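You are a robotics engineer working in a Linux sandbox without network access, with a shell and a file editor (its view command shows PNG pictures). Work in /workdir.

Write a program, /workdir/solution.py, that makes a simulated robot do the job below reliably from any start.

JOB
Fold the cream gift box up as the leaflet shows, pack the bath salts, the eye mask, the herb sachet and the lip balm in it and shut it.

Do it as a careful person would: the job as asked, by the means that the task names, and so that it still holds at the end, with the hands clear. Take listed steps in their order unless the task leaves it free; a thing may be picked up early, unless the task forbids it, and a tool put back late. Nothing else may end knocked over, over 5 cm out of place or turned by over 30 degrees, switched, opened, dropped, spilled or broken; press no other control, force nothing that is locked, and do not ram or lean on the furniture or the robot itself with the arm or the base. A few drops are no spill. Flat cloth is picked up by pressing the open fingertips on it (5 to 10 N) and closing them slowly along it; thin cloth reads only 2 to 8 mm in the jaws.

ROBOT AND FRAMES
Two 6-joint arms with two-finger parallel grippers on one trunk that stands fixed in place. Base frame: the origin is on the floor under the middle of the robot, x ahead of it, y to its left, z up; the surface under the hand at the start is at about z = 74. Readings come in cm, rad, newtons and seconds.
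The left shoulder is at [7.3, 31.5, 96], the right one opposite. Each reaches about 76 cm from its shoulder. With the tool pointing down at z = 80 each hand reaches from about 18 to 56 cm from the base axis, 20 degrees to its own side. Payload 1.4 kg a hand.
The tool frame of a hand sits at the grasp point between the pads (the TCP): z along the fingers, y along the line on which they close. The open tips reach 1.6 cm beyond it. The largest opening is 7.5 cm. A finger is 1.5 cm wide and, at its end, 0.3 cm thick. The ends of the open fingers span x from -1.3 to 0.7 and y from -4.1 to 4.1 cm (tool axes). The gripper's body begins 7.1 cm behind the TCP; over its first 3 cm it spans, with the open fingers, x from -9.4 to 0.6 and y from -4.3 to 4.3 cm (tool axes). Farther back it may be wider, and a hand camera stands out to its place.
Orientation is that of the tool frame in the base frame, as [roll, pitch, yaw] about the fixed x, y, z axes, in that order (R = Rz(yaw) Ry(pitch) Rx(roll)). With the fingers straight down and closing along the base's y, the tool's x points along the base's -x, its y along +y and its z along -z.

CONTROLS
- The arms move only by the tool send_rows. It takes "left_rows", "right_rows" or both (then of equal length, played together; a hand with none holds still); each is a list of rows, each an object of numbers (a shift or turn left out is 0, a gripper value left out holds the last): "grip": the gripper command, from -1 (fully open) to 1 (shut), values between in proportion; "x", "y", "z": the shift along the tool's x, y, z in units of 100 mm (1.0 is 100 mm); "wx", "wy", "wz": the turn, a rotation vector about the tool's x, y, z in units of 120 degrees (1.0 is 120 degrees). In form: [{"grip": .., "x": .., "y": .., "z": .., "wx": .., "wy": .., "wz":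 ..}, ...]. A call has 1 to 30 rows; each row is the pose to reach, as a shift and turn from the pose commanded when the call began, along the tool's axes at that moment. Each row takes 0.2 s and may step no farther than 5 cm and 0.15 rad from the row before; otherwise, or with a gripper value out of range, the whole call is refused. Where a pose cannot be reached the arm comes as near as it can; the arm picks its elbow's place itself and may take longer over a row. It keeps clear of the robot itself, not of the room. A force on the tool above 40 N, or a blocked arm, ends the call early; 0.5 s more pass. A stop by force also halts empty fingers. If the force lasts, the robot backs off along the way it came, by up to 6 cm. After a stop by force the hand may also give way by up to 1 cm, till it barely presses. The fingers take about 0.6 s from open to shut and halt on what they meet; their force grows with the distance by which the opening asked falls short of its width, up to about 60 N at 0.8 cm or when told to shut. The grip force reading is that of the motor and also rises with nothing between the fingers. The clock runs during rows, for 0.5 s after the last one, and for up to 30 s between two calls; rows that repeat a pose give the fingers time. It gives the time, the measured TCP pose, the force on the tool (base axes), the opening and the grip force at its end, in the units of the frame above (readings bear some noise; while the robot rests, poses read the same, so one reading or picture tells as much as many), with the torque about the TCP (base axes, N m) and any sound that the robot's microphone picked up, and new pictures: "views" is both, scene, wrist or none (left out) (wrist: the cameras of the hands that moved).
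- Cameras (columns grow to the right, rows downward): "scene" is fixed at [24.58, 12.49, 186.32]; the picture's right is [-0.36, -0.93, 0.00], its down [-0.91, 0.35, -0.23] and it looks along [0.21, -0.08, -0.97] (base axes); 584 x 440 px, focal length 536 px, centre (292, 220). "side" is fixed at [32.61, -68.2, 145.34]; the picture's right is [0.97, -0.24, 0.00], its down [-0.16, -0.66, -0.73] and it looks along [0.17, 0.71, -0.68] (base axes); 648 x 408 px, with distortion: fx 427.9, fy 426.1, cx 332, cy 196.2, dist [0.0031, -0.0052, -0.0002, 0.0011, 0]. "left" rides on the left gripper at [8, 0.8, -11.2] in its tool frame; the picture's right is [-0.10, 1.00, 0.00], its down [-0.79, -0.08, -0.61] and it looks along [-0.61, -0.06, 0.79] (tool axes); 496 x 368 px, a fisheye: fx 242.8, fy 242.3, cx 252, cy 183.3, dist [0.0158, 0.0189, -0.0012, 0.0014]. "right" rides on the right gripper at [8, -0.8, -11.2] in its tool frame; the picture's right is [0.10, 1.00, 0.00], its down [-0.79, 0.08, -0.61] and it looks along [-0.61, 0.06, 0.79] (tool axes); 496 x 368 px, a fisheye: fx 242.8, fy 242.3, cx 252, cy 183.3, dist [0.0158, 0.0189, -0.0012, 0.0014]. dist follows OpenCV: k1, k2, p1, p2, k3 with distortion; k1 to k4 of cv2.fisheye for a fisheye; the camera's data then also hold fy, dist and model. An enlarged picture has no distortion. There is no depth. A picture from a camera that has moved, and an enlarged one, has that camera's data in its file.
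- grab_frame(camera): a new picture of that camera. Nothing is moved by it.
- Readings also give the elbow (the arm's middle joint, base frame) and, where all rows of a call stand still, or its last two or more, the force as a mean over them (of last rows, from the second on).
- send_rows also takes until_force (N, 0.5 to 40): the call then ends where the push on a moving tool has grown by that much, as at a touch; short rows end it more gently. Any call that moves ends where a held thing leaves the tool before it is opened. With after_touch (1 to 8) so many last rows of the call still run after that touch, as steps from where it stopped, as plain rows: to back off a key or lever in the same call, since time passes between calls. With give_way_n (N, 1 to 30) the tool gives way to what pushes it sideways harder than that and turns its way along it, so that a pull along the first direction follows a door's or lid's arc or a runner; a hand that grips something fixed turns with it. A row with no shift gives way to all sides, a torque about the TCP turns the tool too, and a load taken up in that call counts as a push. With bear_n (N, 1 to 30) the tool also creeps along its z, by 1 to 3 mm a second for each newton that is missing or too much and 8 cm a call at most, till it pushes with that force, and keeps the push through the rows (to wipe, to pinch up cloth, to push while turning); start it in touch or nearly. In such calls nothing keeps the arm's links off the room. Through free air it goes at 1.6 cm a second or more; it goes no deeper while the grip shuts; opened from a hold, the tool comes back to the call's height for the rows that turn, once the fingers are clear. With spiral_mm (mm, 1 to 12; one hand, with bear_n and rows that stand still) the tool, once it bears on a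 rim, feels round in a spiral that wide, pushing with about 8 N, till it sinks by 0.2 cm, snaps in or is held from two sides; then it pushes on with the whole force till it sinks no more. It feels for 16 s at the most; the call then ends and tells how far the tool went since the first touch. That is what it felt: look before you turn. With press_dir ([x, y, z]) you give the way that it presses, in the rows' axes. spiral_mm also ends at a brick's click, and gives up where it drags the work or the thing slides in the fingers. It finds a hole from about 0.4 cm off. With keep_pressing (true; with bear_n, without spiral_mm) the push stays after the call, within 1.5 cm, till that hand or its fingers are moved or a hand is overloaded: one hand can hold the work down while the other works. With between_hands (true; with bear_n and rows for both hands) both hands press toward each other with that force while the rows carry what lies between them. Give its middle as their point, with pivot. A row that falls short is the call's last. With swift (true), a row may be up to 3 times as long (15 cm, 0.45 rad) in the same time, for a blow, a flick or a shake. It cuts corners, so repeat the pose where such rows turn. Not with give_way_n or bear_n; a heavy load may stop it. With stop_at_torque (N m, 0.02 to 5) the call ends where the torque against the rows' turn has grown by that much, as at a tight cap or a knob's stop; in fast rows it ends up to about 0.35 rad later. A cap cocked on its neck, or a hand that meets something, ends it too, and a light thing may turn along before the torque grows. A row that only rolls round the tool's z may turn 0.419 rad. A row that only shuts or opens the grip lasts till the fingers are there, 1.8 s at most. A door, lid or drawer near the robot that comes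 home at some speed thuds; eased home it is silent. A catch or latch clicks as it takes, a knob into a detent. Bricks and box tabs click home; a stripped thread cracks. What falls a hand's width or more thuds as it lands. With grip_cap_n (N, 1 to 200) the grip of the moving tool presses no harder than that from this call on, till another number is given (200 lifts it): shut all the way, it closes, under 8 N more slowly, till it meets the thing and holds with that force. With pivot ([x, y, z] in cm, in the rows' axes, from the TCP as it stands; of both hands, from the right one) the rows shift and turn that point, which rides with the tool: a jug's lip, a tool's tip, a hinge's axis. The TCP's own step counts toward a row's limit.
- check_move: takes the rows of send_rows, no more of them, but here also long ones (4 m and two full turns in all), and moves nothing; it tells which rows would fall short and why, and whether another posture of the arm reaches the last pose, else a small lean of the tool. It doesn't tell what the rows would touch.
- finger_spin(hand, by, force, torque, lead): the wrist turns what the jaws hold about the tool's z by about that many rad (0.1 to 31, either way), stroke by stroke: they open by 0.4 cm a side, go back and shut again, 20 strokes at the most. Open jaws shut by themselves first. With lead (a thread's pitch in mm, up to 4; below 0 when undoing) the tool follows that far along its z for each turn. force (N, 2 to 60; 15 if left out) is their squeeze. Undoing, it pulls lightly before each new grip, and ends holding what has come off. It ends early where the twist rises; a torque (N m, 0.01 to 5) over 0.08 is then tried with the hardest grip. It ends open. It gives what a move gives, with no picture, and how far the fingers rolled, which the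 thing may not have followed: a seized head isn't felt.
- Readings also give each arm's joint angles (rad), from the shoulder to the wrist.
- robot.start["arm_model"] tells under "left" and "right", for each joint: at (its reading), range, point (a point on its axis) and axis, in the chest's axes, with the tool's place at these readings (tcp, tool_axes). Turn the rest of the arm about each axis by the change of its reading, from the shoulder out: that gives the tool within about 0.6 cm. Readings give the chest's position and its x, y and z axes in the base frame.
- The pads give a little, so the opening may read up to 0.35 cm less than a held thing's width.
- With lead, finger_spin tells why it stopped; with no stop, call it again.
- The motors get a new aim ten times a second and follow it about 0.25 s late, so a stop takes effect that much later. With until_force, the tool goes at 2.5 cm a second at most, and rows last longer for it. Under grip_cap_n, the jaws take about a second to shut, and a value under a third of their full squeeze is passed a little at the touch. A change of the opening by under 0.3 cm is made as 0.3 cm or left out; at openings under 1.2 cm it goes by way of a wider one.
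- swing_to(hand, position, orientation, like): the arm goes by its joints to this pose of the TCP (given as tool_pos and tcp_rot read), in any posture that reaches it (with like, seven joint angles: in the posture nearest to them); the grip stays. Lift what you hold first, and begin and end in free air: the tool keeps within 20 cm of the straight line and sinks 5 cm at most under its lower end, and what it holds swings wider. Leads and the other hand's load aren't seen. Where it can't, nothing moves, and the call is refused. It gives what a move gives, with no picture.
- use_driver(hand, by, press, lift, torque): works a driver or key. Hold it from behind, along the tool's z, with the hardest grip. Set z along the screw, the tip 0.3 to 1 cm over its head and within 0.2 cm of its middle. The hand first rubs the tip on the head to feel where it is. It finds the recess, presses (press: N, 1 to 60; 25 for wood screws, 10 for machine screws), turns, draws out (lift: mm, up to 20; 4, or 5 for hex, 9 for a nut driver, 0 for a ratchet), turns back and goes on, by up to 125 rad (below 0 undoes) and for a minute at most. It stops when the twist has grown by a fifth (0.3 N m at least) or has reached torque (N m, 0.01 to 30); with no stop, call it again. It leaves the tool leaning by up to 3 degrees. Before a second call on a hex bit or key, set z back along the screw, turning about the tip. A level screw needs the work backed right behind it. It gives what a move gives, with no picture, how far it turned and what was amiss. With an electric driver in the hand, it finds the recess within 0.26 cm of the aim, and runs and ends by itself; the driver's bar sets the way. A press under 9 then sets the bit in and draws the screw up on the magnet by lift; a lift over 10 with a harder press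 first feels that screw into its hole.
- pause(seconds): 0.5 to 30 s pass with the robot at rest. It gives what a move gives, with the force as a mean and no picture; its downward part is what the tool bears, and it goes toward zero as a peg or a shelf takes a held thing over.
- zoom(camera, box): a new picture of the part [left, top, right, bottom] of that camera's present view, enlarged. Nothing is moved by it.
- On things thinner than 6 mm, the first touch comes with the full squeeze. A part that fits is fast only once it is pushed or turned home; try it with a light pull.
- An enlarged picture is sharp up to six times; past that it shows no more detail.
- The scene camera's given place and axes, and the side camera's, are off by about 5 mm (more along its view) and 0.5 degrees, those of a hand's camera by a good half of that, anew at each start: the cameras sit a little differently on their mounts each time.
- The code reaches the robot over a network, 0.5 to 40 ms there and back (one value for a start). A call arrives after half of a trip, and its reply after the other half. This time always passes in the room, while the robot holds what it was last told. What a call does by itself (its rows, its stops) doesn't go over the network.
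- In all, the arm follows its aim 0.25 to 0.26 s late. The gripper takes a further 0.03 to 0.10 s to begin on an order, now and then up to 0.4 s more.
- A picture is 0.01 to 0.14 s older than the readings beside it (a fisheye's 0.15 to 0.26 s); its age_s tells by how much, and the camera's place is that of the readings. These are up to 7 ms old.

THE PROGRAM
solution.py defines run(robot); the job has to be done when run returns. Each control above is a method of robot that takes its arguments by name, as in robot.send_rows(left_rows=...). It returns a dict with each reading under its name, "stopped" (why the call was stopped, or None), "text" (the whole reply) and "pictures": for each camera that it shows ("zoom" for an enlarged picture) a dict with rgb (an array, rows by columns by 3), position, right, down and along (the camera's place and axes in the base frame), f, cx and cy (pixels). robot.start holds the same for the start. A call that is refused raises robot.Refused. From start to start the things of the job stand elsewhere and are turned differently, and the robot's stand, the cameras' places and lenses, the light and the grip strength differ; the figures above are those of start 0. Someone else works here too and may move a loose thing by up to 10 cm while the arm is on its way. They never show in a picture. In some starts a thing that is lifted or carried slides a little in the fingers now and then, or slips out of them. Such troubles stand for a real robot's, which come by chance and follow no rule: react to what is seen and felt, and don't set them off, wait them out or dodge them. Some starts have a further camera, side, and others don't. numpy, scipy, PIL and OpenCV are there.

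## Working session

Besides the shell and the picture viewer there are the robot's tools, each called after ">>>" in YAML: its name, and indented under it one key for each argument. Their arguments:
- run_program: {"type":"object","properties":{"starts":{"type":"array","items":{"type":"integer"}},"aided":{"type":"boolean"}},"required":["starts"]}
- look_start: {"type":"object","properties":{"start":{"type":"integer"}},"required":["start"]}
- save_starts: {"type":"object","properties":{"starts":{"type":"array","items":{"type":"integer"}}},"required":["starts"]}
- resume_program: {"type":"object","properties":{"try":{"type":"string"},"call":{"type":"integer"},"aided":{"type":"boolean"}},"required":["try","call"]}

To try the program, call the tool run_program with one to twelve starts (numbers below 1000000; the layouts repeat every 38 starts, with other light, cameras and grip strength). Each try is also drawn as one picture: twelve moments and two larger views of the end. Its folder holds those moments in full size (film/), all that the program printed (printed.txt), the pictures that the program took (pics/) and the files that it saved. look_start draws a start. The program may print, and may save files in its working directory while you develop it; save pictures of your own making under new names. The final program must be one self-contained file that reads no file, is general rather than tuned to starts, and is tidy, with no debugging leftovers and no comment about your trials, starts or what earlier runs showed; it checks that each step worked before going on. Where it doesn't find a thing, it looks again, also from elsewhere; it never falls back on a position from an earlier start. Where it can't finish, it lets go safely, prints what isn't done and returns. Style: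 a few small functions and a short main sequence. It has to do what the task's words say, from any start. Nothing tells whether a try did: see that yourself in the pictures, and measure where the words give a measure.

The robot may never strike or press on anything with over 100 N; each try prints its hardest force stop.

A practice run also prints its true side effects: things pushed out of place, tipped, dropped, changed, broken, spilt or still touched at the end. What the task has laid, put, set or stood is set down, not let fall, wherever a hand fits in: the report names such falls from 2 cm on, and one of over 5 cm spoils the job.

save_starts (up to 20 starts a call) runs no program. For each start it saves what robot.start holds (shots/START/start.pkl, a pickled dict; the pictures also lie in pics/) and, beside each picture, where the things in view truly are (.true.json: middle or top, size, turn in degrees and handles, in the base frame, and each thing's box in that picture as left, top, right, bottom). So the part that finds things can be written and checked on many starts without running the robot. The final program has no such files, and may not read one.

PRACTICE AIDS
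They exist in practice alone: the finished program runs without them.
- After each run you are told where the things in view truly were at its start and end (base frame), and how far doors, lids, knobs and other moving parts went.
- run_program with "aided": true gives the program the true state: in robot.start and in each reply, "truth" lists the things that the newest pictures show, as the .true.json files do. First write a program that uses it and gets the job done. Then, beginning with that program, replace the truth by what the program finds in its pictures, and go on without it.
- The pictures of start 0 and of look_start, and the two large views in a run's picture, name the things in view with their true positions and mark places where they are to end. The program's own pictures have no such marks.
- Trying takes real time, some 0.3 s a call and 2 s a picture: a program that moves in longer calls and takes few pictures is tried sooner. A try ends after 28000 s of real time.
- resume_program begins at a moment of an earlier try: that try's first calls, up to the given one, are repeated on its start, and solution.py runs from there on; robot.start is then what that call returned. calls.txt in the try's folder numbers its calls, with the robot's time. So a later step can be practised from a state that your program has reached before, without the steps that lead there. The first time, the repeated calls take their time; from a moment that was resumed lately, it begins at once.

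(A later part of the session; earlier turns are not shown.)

>>> run_program:
  starts: [40,47,57,38,49,56]
  aided: true

```text
start 40: the program ran to its end; ended at 3424 s after 1951 calls; force stops 1, the hardest at 41 N; side effects: gift box front is still touched; gift box lid is still touched; gift box flap is still touched; gift box does not stay where it was left; gift sachet does not stay where it was left; picture: runs/084_start40/film.png
truly, at the start (base frame, cm): cream gift box middle [36.0, -15.1, 74.1], turned -164.0 degrees; bath salts middle [57.3, 29.4, 76.2], turned 161.0 degrees; cream gift box inside top [36.0, -15.3, 74.3], turned -164.0 degrees; eye mask middle [54.1, 22.5, 76.1], turned 156.0 degrees; herb sachet middle [48.6, 8.4, 76.1], turned 155.0 degrees; lip balm middle [51.7, 15.3, 76.2], turned 162.0 degrees; cream gift box front wall middle [33.1, -5.1, 74.1], turned to -0.0 degrees (shut 90.0, open 0.0); cream gift box right side middle [25.3, -18.2, 74.1], turned to 0.0 degrees (shut 90.0, open 0.0); cream gift box wall top middle [32.3, -2.5, 74.1], turned to -0.0 degrees (shut 90.0, open 0.0); cream gift box right front ear middle [22.4, -8.1, 74.1], turned to -0.0 degrees (shut 90.0, open 0.0); cream gift box inner wall middle [31.6, 0.2, 74.1], turned to 0.0 degrees (shut 90.0, open 0.0); cream gift box back wall middle [38.8, -25.1, 74.1], turned to -0.0 degrees (shut 90.0, open 0.0); cream gift box left side middle [46.7, -12.0, 74.1], turned to 0.0 degrees (shut 90.0, open 0.0); cream gift box left front ear middle [43.7, -1.9, 74.1], turned to -0.0 degrees (shut 90.0, open 0.0); cream gift box right back ear middle [28.2, -28.1, 74.1], turned to 0.0 degrees (shut 90.0, open 0.0); cream gift box left back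 ear middle [49.5, -21.9, 74.1], turned to 0.0 degrees (shut 90.0, open 0.0)
truly, at the end (base frame, cm): cream gift box middle [28.6, -40.4, 79.6], turned -153.0 degrees; bath salts middle [25.1, -36.0, 78.2], turned -153.0 degrees; cream gift box inside top [28.7, -40.5, 79.8], turned -153.0 degrees; eye mask middle [26.6, -39.6, 80.1], turned -153.0 degrees; herb sachet middle [32.6, -36.6, 79.2], turned -152.0 degrees; lip balm middle [30.6, -33.0, 77.1], turned -154.0 degrees; cream gift box lid middle [32.2, -42.7, 94.5], turned to 29.8 degrees (shut 90.0, open 0.0); cream gift box lid flap middle [31.6, -39.9, 99.1], turned to 172.0 degrees (shut 90.0, open 0.0); cream gift box right lid wing middle [24.1, -44.8, 95.1], turned to 89.5 degrees (shut 90.0, open 0.0); cream gift box back wall middle [32.6, -46.4, 85.6], turned to 60.9 degrees (shut 90.0, open 0.0); cream gift box left lid wing middle [39.2, -37.3, 92.7], turned to 70.3 degrees (shut 90.0, open 0.0); cream gift box right back ear middle [26.3, -47.9, 86.7], turned to 84.7 degrees (shut 90.0, open 0.0); cream gift box left back ear middle [37.7, -42.3, 84.8], turned to 82.1 degrees (shut 90.0, open 0.0); cream gift box right side middle [20.3, -43.3, 83.1], turned to 79.3 degrees (shut 90.0, open 0.0); cream gift box left side middle [36.4, -35.3, 80.4], turned to 79.5 degrees (shut 90.0, open 0.0); cream gift box inner wall middle [24.8, -32.2, 81.3], turned to 61.9 degrees (shut 90.0, open 0.0)
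truly, parts that move: cream gift box front wall turns from 90 (shut) to 0 (open) degrees: -0 at the start, -0.8 to 90.6 on the way, 89.7 at the end; cream gift box right side turns from 90 (shut) to 0 (open) degrees: 0 at the start, 0 to 136 on the way, 79.3 at the end; cream gift box wall top turns from 90 (shut) to 0 (open) degrees: -0 at the start, -0.2 to 80.1 on the way, 71.7 at the end; cream gift box right front ear turns from 90 (shut) to 0 (open) degrees: -0 at the start, -3.1 to 148.9 on the way, 89.6 at the end; cream gift box inner wall turns from 90 (shut) to 0 (open) degrees: 0 at the start, 0 to 122.1 on the way, 61.9 at the end; cream gift box back wall turns from 90 (shut) to 0 (open) degrees: -0 at the start, -2.5 to 83.8 on the way, 60.9 at the end; cream gift box left side turns from 90 (shut) to 0 (open) degrees: 0 at the start, 0 to 141.1 on the way, 79.5 at the end; cream gift box left front ear turns from 90 (shut) to 0 (open) degrees: -0 at the start, -13.7 to 143.3 on the way, 83.1 at the end
== survey 0 t=0
== ready 36 t=62
== sides 172 t=268
== ears 288 t=505
== up 353 t=622
== front 407 t=706
== back 474 t=832
== lid 566 t=1053
Taking it up again: the gifts don't get into the box
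Taking it up again: the gifts don't get into the box
Taking it up again: the gifts don't get into the box
== pack 1819 t=3132
Taking it up again: the jaws miss the tuck flap
Taking it up again: the box has been moved
Taking it up again: a move was stopped: stopped in row 6 (right hand): the force on the tool passed its limit at 41 N (the readings are from after the stop); the commanded pose is now the measured one
TROUBLE the hands find no room for it
== trouble 1951 t=3424

start 47: the program ran to its end; ended at 1564 s after 868 calls; force stops 1, the hardest at 40 N; side effects: gift box inner is still touched; picture: runs/084_start47/film.png
truly, at the start (base frame, cm): cream gift box middle [49.5, -14.8, 74.1], turned -143.0 degrees; bath salts middle [50.3, 33.1, 76.2], turned -176.0 degrees; cream gift box inside top [49.6, -15.0, 74.3], turned -143.0 degrees; eye mask middle [50.0, 25.5, 76.1], turned 179.0 degrees; herb sachet middle [50.2, 10.3, 76.1], turned 178.0 degrees; lip balm middle [50.5, 17.9, 76.2], turned -175.0 degrees; cream gift box right front ear middle [34.3, -13.2, 74.1], turned to -0.0 degrees (shut 90.0, open 0.0); cream gift box inner wall middle [39.9, -2.1, 74.1], turned to 0.0 degrees (shut 90.0, open 0.0); cream gift box wall top middle [41.6, -4.3, 74.1], turned to -0.0 degrees (shut 90.0, open 0.0); cream gift box front wall middle [43.2, -6.6, 74.1], turned to -0.0 degrees (shut 90.0, open 0.0); cream gift box right side middle [40.6, -21.5, 74.1], turned to 0.0 degrees (shut 90.0, open 0.0); cream gift box left front ear middle [52.0, 0.2, 74.1], turned to -0.0 degrees (shut 90.0, open 0.0); cream gift box right back ear middle [46.9, -29.8, 74.1], turned to 0.0 degrees (shut 90.0, open 0.0); cream gift box left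 side middle [58.4, -8.1, 74.1], turned to 0.0 degrees (shut 90.0, open 0.0); cream gift box back wall middle [55.8, -23.1, 74.1], turned to -0.0 degrees (shut 90.0, open 0.0); gift board middle [50.5, 21.7, 74.6], turned -179.0 degrees
truly, at the end (base frame, cm): cream gift box middle [32.2, -25.4, 74.1], turned 149.0 degrees; bath salts middle [27.6, -22.8, 75.3], turned 149.0 degrees; cream gift box inside top [32.1, -25.5, 74.3], turned 149.0 degrees; eye mask middle [37.3, -23.9, 75.2], turned 156.0 degrees; herb sachet middle [36.4, -28.2, 75.2], turned 155.0 degrees; lip balm middle [31.1, -20.6, 75.3], turned 149.0 degrees; cream gift box wall top middle [38.5, -14.9, 76.9], turned to 42.8 degrees (shut 90.0, open 0.0); cream gift box inner wall middle [37.5, -16.5, 78.6], turned to 72.4 degrees (shut 90.0, open 0.0); cream gift box front wall middle [37.4, -16.7, 75.4], turned to 30.0 degrees (shut 90.0, open 0.0); cream gift box right front ear middle [30.4, -15.1, 77.5], turned to 83.9 degrees (shut 90.0, open 0.0); cream gift box left front ear middle [41.9, -21.6, 77.1], turned to 76.5 degrees (shut 90.0, open 0.0); cream gift box left side middle [40.0, -30.1, 76.6], turned to 78.6 degrees (shut 90.0, open 0.0); cream gift box right side middle [24.0, -20.4, 76.4], turned to 68.0 degrees (shut 90.0, open 0.0); cream gift box left back ear middle [33.8, -35.2, 77.1], turned to 89.0 degrees (shut 90.0, open 0.0); cream gift box right back ear middle [22.2, -28.3, 77.5], turned to 88.4 degrees (shut 90.0, open 0.0); cream gift box back wall middle [27.2, -33.6, 75.9], turned to 44.7 degrees (shut 90.0, open 0.0)
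truly, parts that move: cream gift box right front ear turns from 90 (shut) to 0 (open) degrees: -0 at the start, -4.3 to 153.2 on the way, 83.9 at the end; cream gift box inner wall turns from 90 (shut) to 0 (open) degrees: 0 at the start, 0 to 133.2 on the way, 72.4 at the end; cream gift box wall top turns from 90 (shut) to 0 (open) degrees: -0 at the start, -0.2 to 79.9 on the way, 42.8 at the end; cream gift box front wall turns from 90 (shut) to 0 (open) degrees: -0 at the start, -8.3 to 90.6 on the way, 30 at the end; cream gift box right side turns from 90 (shut) to 0 (open) degrees: 0 at the start, 0 to 136.6 on the way, 68 at the end; cream gift box left front ear turns from 90 (shut) to 0 (open) degrees: -0 at the start, -11.3 to 132 on the way, 76.5 at the end; cream gift box right back ear turns from 90 (shut) to 0 (open) degrees: 0 at the start, -4.3 to 147.4 on the way, 88.4 at the end; cream gift box left side turns from 90 (shut) to 0 (open) degrees: 0 at the start, 0 to 140 on the way, 78.6 at the end
== survey 0 t=0
== ready 34 t=56
== sides 176 t=254
== ears 292 t=489
== up 345 t=576
== front 418 t=683
== back 484 t=804
Taking it up again: the box has been moved
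Taking it up again: the right arm can't reach that far
== lid 620 t=1187
== pack 729 t=1348
Taking it up again: the jaws miss the tuck flap
Taking it up again: the jaws miss the tuck flap
Taking it up again: the jaws miss the tuck flap
TROUBLE the jaws miss the tuck flap
== trouble 868 t=1564

start 57: the program ran to its end; ended at 1637 s after 949 calls; force stops 0; side effects: none; picture: runs/084_start57/film.png
truly, at the start (base frame, cm): cream gift box middle [48.1, -12.8, 74.1], turned -166.0 degrees; bath salts middle [47.6, 37.9, 76.2], turned -173.0 degrees; cream gift box inside top [48.1, -13.0, 74.3], turned -166.0 degrees; eye mask middle [47.8, 30.3, 76.1], turned -178.0 degrees; herb sachet middle [48.8, 15.1, 76.1], turned -179.0 degrees; lip balm middle [48.7, 22.7, 76.2], turned -172.0 degrees; cream gift box right front ear middle [34.7, -5.4, 74.1], turned to -0.0 degrees (shut 90.0, open 0.0); cream gift box right side middle [37.3, -15.6, 74.1], turned to 0.0 degrees (shut 90.0, open 0.0); cream gift box front wall middle [45.5, -2.7, 74.1], turned to -0.0 degrees (shut 90.0, open 0.0); cream gift box wall top middle [44.8, 0.0, 74.1], turned to -0.0 degrees (shut 90.0, open 0.0); cream gift box inner wall middle [44.1, 2.6, 74.1], turned to 0.0 degrees (shut 90.0, open 0.0); cream gift box right back ear middle [39.9, -25.6, 74.1], turned to 0.0 degrees (shut 90.0, open 0.0); cream gift box back wall middle [50.7, -22.8, 74.1], turned to -0.0 degrees (shut 90.0, open 0.0); cream gift box left front ear middle [56.2, 0.1, 74.1], turned to -0.0 degrees (shut 90.0, open 0.0); cream gift box left side middle [58.8, -10.0, 74.1], turned to 0.0 degrees (shut 90.0, open 0.0); cream gift box right lid wing middle [43.4, -35.2, 74.1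], turned to 0.0 degrees (shut 90.0, open 0.0)
truly, at the end (base frame, cm): cream gift box middle [38.7, -16.1, 74.1], turned -173.0 degrees; bath salts middle [42.9, -19.0, 75.3], turned -172.0 degrees; cream gift box inside top [38.8, -16.2, 74.3], turned -173.0 degrees; eye mask middle [35.2, -19.9, 75.2], turned -172.0 degrees; herb sachet middle [42.8, -12.8, 75.2], turned -173.0 degrees; lip balm middle [35.4, -13.5, 75.3], turned -173.0 degrees; cream gift box right lid wing middle [31.6, -26.7, 85.4], turned to 84.7 degrees (shut 90.0, open 0.0); cream gift box lid flap middle [39.9, -25.9, 92.9], turned to 78.2 degrees (shut 90.0, open 0.0); cream gift box lid middle [40.1, -27.6, 85.0], turned to 42.8 degrees (shut 90.0, open 0.0); cream gift box right back ear middle [33.7, -24.5, 76.7], turned to 85.5 degrees (shut 90.0, open 0.0); cream gift box back wall middle [39.9, -25.6, 75.9], turned to 45.3 degrees (shut 90.0, open 0.0); cream gift box left lid wing middle [48.1, -24.8, 85.4], turned to 89.1 degrees (shut 90.0, open 0.0); cream gift box right side middle [30.1, -17.1, 76.6], turned to 88.8 degrees (shut 90.0, open 0.0); cream gift box left back ear middle [45.6, -23.1, 76.7], turned to 86.3 degrees (shut 90.0, open 0.0); gift board middle [48.4, 26.5, 74.6], turned -176.0 degrees; cream gift box right front ear middle [32.1, -9.2, 76.7], turned to 89.6 degrees (shut 90.0, open 0.0)
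truly, parts that move: cream gift box right front ear turns from 90 (shut) to 0 (open) degrees: -0 at the start, -7.8 to 151.3 on the way, 89.6 at the end; cream gift box right side turns from 90 (shut) to 0 (open) degrees: 0 at the start, 0 to 138.3 on the way, 88.8 at the end; cream gift box front wall turns from 90 (shut) to 0 (open) degrees: -0 at the start, -2 to 90.6 on the way, 89.5 at the end; cream gift box wall top turns from 90 (shut) to 0 (open) degrees: -0 at the start, -0.2 to 82.2 on the way, 81.9 at the end; cream gift box inner wall turns from 90 (shut) to 0 (open) degrees: 0 at the start, 0 to 128.2 on the way, 97.2 at the end; cream gift box right back ear turns from 90 (shut) to 0 (open) degrees: 0 at the start, -7.8 to 146.9 on the way, 85.5 at the end; cream gift box back wall turns from 90 (shut) to 0 (open) degrees: -0 at the start, -4 to 85.8 on the way, 45.3 at the end; cream gift box left front ear turns from 90 (shut) to 0 (open) degrees: -0 at the start, -12.2 to 134.1 on the way, 89.6 at the end
== survey 0 t=0
== ready 34 t=55
== sides 142 t=206
== ears 243 t=407
== up 298 t=500
== front 371 t=603
== back 436 t=731
== lid 526 t=964
Taking it up again: the gifts don't get into the box
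== pack 879 t=1475
Taking it up again: the jaws miss the tuck flap
Taking it up again: the right arm finds no clear way
Taking it up again: the right arm finds no clear way
TROUBLE the right arm finds no clear way
== trouble 949 t=1637

start 38: the program ran to its end; ended at 1370 s after 752 calls; force stops 0; side effects: none; picture: runs/084_start38/film.png
truly, at the start (base frame, cm): cream gift box middle [47.1, -4.6, 74.1], turned -178.0 degrees; bath salts middle [42.9, 35.1, 76.2], turned -132.0 degrees; cream gift box inside top [47.1, -4.8, 74.3], turned -178.0 degrees; eye mask middle [47.9, 29.4, 76.1], turned -137.0 degrees; herb sachet middle [58.7, 18.6, 76.1], turned -138.0 degrees; lip balm middle [53.6, 24.3, 76.2], turned -131.0 degrees; cream gift box right side middle [36.0, -4.9, 74.1], turned to 0.0 degrees (shut 90.0, open 0.0); cream gift box right front ear middle [35.7, 5.6, 74.1], turned to -0.0 degrees (shut 90.0, open 0.0); cream gift box right back ear middle [36.3, -15.2, 74.1], turned to 0.0 degrees (shut 90.0, open 0.0); cream gift box front wall middle [46.8, 5.8, 74.1], turned to -0.0 degrees (shut 90.0, open 0.0); cream gift box wall top middle [46.7, 8.6, 74.1], turned to -0.0 degrees (shut 90.0, open 0.0); cream gift box back wall middle [47.4, -15.0, 74.1], turned to -0.0 degrees (shut 90.0, open 0.0); cream gift box inner wall middle [46.7, 11.3, 74.1], turned to 0.0 degrees (shut 90.0, open 0.0); cream gift box right lid wing middle [37.6, -25.4, 74.1], turned to 0.0 degrees (shut 90.0, open 0.0); cream gift box lid middle [47.6, -24.8, 74.1], turned to 0.0 degrees (shut 90.0, open 0.0); cream gift box left side middle [58.2, -4.3, 74.1], turned to 0.0 degrees (shut 90.0, open 0.0)
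truly, at the end (base frame, cm): cream gift box middle [35.8, -14.9, 74.1], turned -169.0 degrees; bath salts middle [31.8, -18.9, 75.3], turned -169.0 degrees; cream gift box inside top [35.8, -15.1, 74.3], turned -169.0 degrees; eye mask middle [31.0, -12.5, 75.2], turned -170.0 degrees; herb sachet middle [38.6, -11.2, 75.2], turned -168.0 degrees; lip balm middle [40.2, -17.6, 75.3], turned -169.0 degrees; cream gift box right lid wing middle [31.4, -34.7, 80.0], turned to 88.2 degrees (shut 90.0, open 0.0); cream gift box lid flap middle [40.8, -39.4, 83.8], turned to 78.8 degrees (shut 90.0, open 0.0); cream gift box lid middle [39.6, -33.8, 78.2], turned to 25.5 degrees (shut 90.0, open 0.0); cream gift box right back ear middle [31.5, -23.7, 76.7], turned to 86.4 degrees (shut 90.0, open 0.0); cream gift box left lid wing middle [47.5, -31.5, 80.0], turned to 89.1 degrees (shut 90.0, open 0.0); cream gift box back wall middle [37.8, -25.1, 74.3], turned to 4.4 degrees (shut 90.0, open 0.0); cream gift box right side middle [27.3, -16.6, 76.6], turned to 88.8 degrees (shut 90.0, open 0.0); cream gift box left back ear middle [43.2, -21.4, 76.7], turned to 84.4 degrees (shut 90.0, open 0.0); cream gift box right front ear middle [28.6, -8.6, 76.7], turned to 89.6 degrees (shut 90.0, open 0.0); cream gift box left side middle [44.3, -13.2, 76.6], turned to 88.7 degrees (shut 90.0, open 0.0)
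truly, parts that move: cream gift box right side turns from 90 (shut) to 0 (open) degrees: 0 at the start, -0.1 to 137.6 on the way, 88.8 at the end; cream gift box right front ear turns from 90 (shut) to 0 (open) degrees: -0 at the start, -6.3 to 149.6 on the way, 89.6 at the end; cream gift box right back ear turns from 90 (shut) to 0 (open) degrees: 0 at the start, -6.3 to 149.2 on the way, 86.4 at the end; cream gift box front wall turns from 90 (shut) to 0 (open) degrees: -0 at the start, -5.2 to 90.6 on the way, 89.5 at the end; cream gift box wall top turns from 90 (shut) to 0 (open) degrees: -0 at the start, -0.3 to 83.1 on the way, 82.8 at the end; cream gift box back wall turns from 90 (shut) to 0 (open) degrees: -0 at the start, -1.6 to 41.9 on the way, 4.4 at the end; cream gift box inner wall turns from 90 (shut) to 0 (open) degrees: 0 at the start, 0 to 120.5 on the way, 96.3 at the end; cream gift box right lid wing turns from 90 (shut) to 0 (open) degrees: 0 at the start, 0 to 152.5 on the way, 88.2 at the end
== survey 0 t=0
== ready 34 t=55
== sides 165 t=248
== ears 280 t=487
== up 332 t=575
== front 407 t=682
== back 475 t=807
== lid 556 t=1016
== pack 682 t=1198
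Taking it up again: the jaws miss the tuck flap
Taking it up again: the hands find no room for it
Taking it up again: the hands find no room for it
TROUBLE the hands find no room for it
== trouble 752 t=1370

start 49: the program ran to its end; ended at 1272 s after 711 calls; force stops 1, the hardest at 50 N; side effects: none; picture: runs/084_start49/film.png
truly, at the start (base frame, cm): cream gift box middle [33.0, -10.9, 74.1], turned 165.0 degrees; bath salts middle [34.1, 39.1, 76.2], turned -174.0 degrees; cream gift box inside top [33.0, -11.1, 74.3], turned 165.0 degrees; eye mask middle [34.0, 31.5, 76.1], turned -179.0 degrees; herb sachet middle [34.8, 16.3, 76.1], turned 180.0 degrees; lip balm middle [34.8, 23.9, 76.2], turned -173.0 degrees; cream gift box right front ear middle [25.1, 2.1, 74.1], turned to -0.0 degrees (shut 90.0, open 0.0); cream gift box front wall middle [35.8, -0.9, 74.1], turned to -0.0 degrees (shut 90.0, open 0.0); cream gift box wall top middle [36.5, 1.8, 74.1], turned to -0.0 degrees (shut 90.0, open 0.0); cream gift box inner wall middle [37.2, 4.4, 74.1], turned to 0.0 degrees (shut 90.0, open 0.0); cream gift box right side middle [22.3, -8.0, 74.1], turned to -0.0 degrees (shut 90.0, open 0.0); gift board middle [34.6, 27.7, 74.6], turned -177.0 degrees; cream gift box left front ear middle [46.5, -3.7, 74.1], turned to -0.0 degrees (shut 90.0, open 0.0); cream gift box right back ear middle [19.6, -18.0, 74.1], turned to 0.0 degrees (shut 90.0, open 0.0); cream gift box left side middle [43.8, -13.9, 74.1], turned to 0.0 degrees (shut 90.0, open 0.0); cream gift box back wall middle [30.3, -21.0, 74.1], turned to -0.0 degrees (shut 90.0, open 0.0)
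truly, at the end (base frame, cm): cream gift box middle [36.6, -9.4, 74.1], turned 178.0 degrees; bath salts middle [32.5, -11.9, 75.3], turned 178.0 degrees; cream gift box inside top [36.5, -9.6, 74.3], turned 178.0 degrees; herb sachet middle [39.7, -11.8, 75.2], turned -175.0 degrees; gift board middle [34.6, 27.7, 74.6], turned -177.0 degrees; cream gift box right back ear middle [30.4, -16.7, 76.6], turned to 89.6 degrees (shut 90.0, open 0.0); cream gift box back wall middle [36.2, -17.3, 76.6], turned to 89.6 degrees (shut 90.0, open 0.0); cream gift box left back ear middle [42.1, -17.2, 76.5], turned to 89.6 degrees (shut 90.0, open 0.0); cream gift box right lid wing middle [28.3, -9.1, 78.2], turned to 88.3 degrees (shut 90.0, open 0.0); cream gift box lid middle [36.5, -10.0, 80.0], turned to 82.7 degrees (shut 90.0, open 0.0); cream gift box right side middle [27.9, -9.0, 76.6], turned to 90.6 degrees (shut 90.0, open 0.0); cream gift box left lid wing middle [44.8, -9.8, 78.2], turned to 89.2 degrees (shut 90.0, open 0.0); cream gift box left side middle [45.1, -9.7, 76.6], turned to 91.5 degrees (shut 90.0, open 0.0)
truly, parts that move: cream gift box right front ear turns from 90 (shut) to 0 (open) degrees: -0 at the start, -5 to 154.3 on the way, 89.6 at the end; cream gift box front wall turns from 90 (shut) to 0 (open) degrees: -0 at the start, -0.3 to 90.6 on the way, 89.5 at the end; cream gift box wall top turns from 90 (shut) to 0 (open) degrees: -0 at the start, -0.2 to 81.6 on the way, 80.6 at the end; cream gift box inner wall turns from 90 (shut) to 0 (open) degrees: 0 at the start, 0 to 123.3 on the way, 98.4 at the end; cream gift box right side turns from 90 (shut) to 0 (open) degrees: -0 at the start, -0 to 136.9 on the way, 90.6 at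 the end; cream gift box left front ear turns from 90 (shut) to 0 (open) degrees: -0 at the start, -9.2 to 141.9 on the way, 89.6 at the end; cream gift box right back ear turns from 90 (shut) to 0 (open) degrees: 0 at the start, -5 to 149.5 on the way, 89.6 at the end; cream gift box left side turns from 90 (shut) to 0 (open) degrees: 0 at the start, 0 to 139 on the way, 91.5 at the end
== survey 0 t=0
== ready 34 t=60
== sides 176 t=276
== ears 259 t=446
== up 314 t=535
== front 375 t=624
== back 440 t=740
== lid 531 t=971
== pack 653 t=1143
Taking it up again: the lid catches on the walls
Taking it up again: the hands find no room for it
Taking it up again: the hands find no room for it
TROUBLE the hands find no room for it
== trouble 711 t=1272

start 56: the program ran to its end; ended at 1264 s after 770 calls; force stops 2, the hardest at 40 N; side effects: none; picture: runs/084_start56/film.png
truly, at the start (base frame, cm): cream gift box middle [46.5, -20.7, 74.1], turned -165.0 degrees; bath salts middle [61.2, 27.7, 76.2], turned 174.0 degrees; cream gift box inside top [46.5, -20.8, 74.3], turned -165.0 degrees; eye mask middle [59.7, 20.2, 76.1], turned 169.0 degrees; herb sachet middle [57.4, 5.2, 76.1], turned 168.0 degrees; lip balm middle [58.9, 12.6, 76.2], turned 175.0 degrees; cream gift box right front ear middle [33.0, -13.5, 74.1], turned to -0.0 degrees (shut 90.0, open 0.0); cream gift box right side middle [35.8, -23.6, 74.1], turned to 0.0 degrees (shut 90.0, open 0.0); cream gift box front wall middle [43.7, -10.7, 74.1], turned to -0.0 degrees (shut 90.0, open 0.0); cream gift box wall top middle [43.0, -8.0, 74.1], turned to -0.0 degrees (shut 90.0, open 0.0); cream gift box inner wall middle [42.3, -5.3, 74.1], turned to 0.0 degrees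 (shut 90.0, open 0.0); cream gift box right back ear middle [38.5, -33.6, 74.1], turned to 0.0 degrees (shut 90.0, open 0.0); cream gift box back wall middle [49.3, -30.7, 74.1], turned to -0.0 degrees (shut 90.0, open 0.0); cream gift box left front ear middle [54.4, -7.6, 74.1], turned to -0.0 degrees (shut 90.0, open 0.0); cream gift box left side middle [57.2, -17.7, 74.1], turned to 0.0 degrees (shut 90.0, open 0.0); cream gift box left back ear middle [59.9, -27.7, 74.1], turned to 0.0 degrees (shut 90.0, open 0.0)
truly, at the end (base frame, cm): cream gift box middle [39.3, -6.2, 74.2], turned -168.0 degrees; bath salts middle [61.2, 27.7, 76.2], turned 174.0 degrees; cream gift box inside top [39.4, -6.4, 74.3], turned -168.0 degrees; eye mask middle [59.7, 20.2, 76.1], turned 169.0 degrees; herb sachet middle [57.4, 5.2, 76.1], turned 168.0 degrees; lip balm middle [58.9, 12.6, 76.2], turned 175.0 degrees; cream gift box right lid wing middle [33.9, -28.5, 74.2], turned to 0.0 degrees (shut 90.0, open 0.0); cream gift box lid flap middle [45.7, -35.2, 74.2], turned to 0.1 degrees (shut 90.0, open 0.0); cream gift box lid middle [43.7, -26.0, 74.1], turned to 0.0 degrees (shut 90.0, open 0.0); cream gift box right back ear middle [34.5, -15.2, 77.2], turned to 86.4 degrees (shut 90.0, open 0.0); cream gift box back wall middle [41.6, -16.4, 74.2], turned to -0.0 degrees (shut 90.0, open 0.0); cream gift box right side middle [30.3, -8.2, 76.5], turned to 75.2 degrees (shut 90.0, open 0.0); cream gift box left lid wing middle [53.6, -24.2, 74.2], turned to 0.1 degrees (shut 90.0, open 0.0); cream gift box left back ear middle [47.2, -12.8, 76.9], turned to 78.5 degrees (shut 90.0, open 0.0); cream gift box inner wall middle [36.6, 6.1, 77.8], turned to 84.5 degrees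 (shut 90.0, open 0.0); cream gift box wall top middle [36.6, 6.5, 75.3], turned to 10.0 degrees (shut 90.0, open 0.0)
truly, parts that move: cream gift box right front ear turns from 90 (shut) to 0 (open) degrees: -0 at the start, -5.8 to 152.2 on the way, 88.3 at the end; cream gift box right side turns from 90 (shut) to 0 (open) degrees: 0 at the start, -0.6 to 137.3 on the way, 75.2 at the end; cream gift box front wall turns from 90 (shut) to 0 (open) degrees: -0 at the start, -1.5 to 84.3 on the way, 12.3 at the end; cream gift box wall top turns from 90 (shut) to 0 (open) degrees: -0 at the start, -0.2 to 25.7 on the way, 10 at the end; cream gift box inner wall turns from 90 (shut) to 0 (open) degrees: 0 at the start, 0 to 155 on the way, 84.5 at the end; cream gift box right back ear turns from 90 (shut) to 0 (open) degrees: 0 at the start, -5.8 to 149.8 on the way, 86.4 at the end; cream gift box back wall turns from 90 (shut) to 0 (open) degrees: -0 at the start, -3.5 to 0.9 on the way, -0 at the end; cream gift box left front ear turns from 90 (shut) to 0 (open) degrees: -0 at the start, -12.9 to 148.5 on the way, 86.1 at the end
== survey 0 t=0
== ready 38 t=65
== sides 161 t=282
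== ears 265 t=488
== up 319 t=573
Taking it up again: the front doesn't stay up
Taking it up again: the hands find no room for it
Taking it up again: the hands find no room for it
TROUBLE the hands find no room for it
== trouble 770 t=1264
```

```bash
cd /workdir; ls; wc -l src/*.py; ls runs | tail -12
```

```text
__pycache__
old
pics
runs
shots
solution.py
src
start0
tools
v
   165 src/arm.py
    67 src/body.py
    36 src/cam.py
   107 src/dev.py
    13 src/e40.py
    18 src/e41.py
    20 src/e42.py
    17 src/e43.py
    25 src/e44.py
    23 src/e45.py
     9 src/e50.py
     4 src/e60.py
     1 src/edges.py
   236 src/est.py
   406 src/fold.py
   159 src/kin.py
     2 src/m1.py
    58 src/model.py
   238 src/pack.py
   119 src/place.py
   268 src/plan.py
   150 src/see.py
   127 src/watch.py
  2268 total
083_start19
083_start2
083_start32
083_start5
083_start8
083_start9
084_start38
084_start40
084_start47
084_start49
084_start56
084_start57
```

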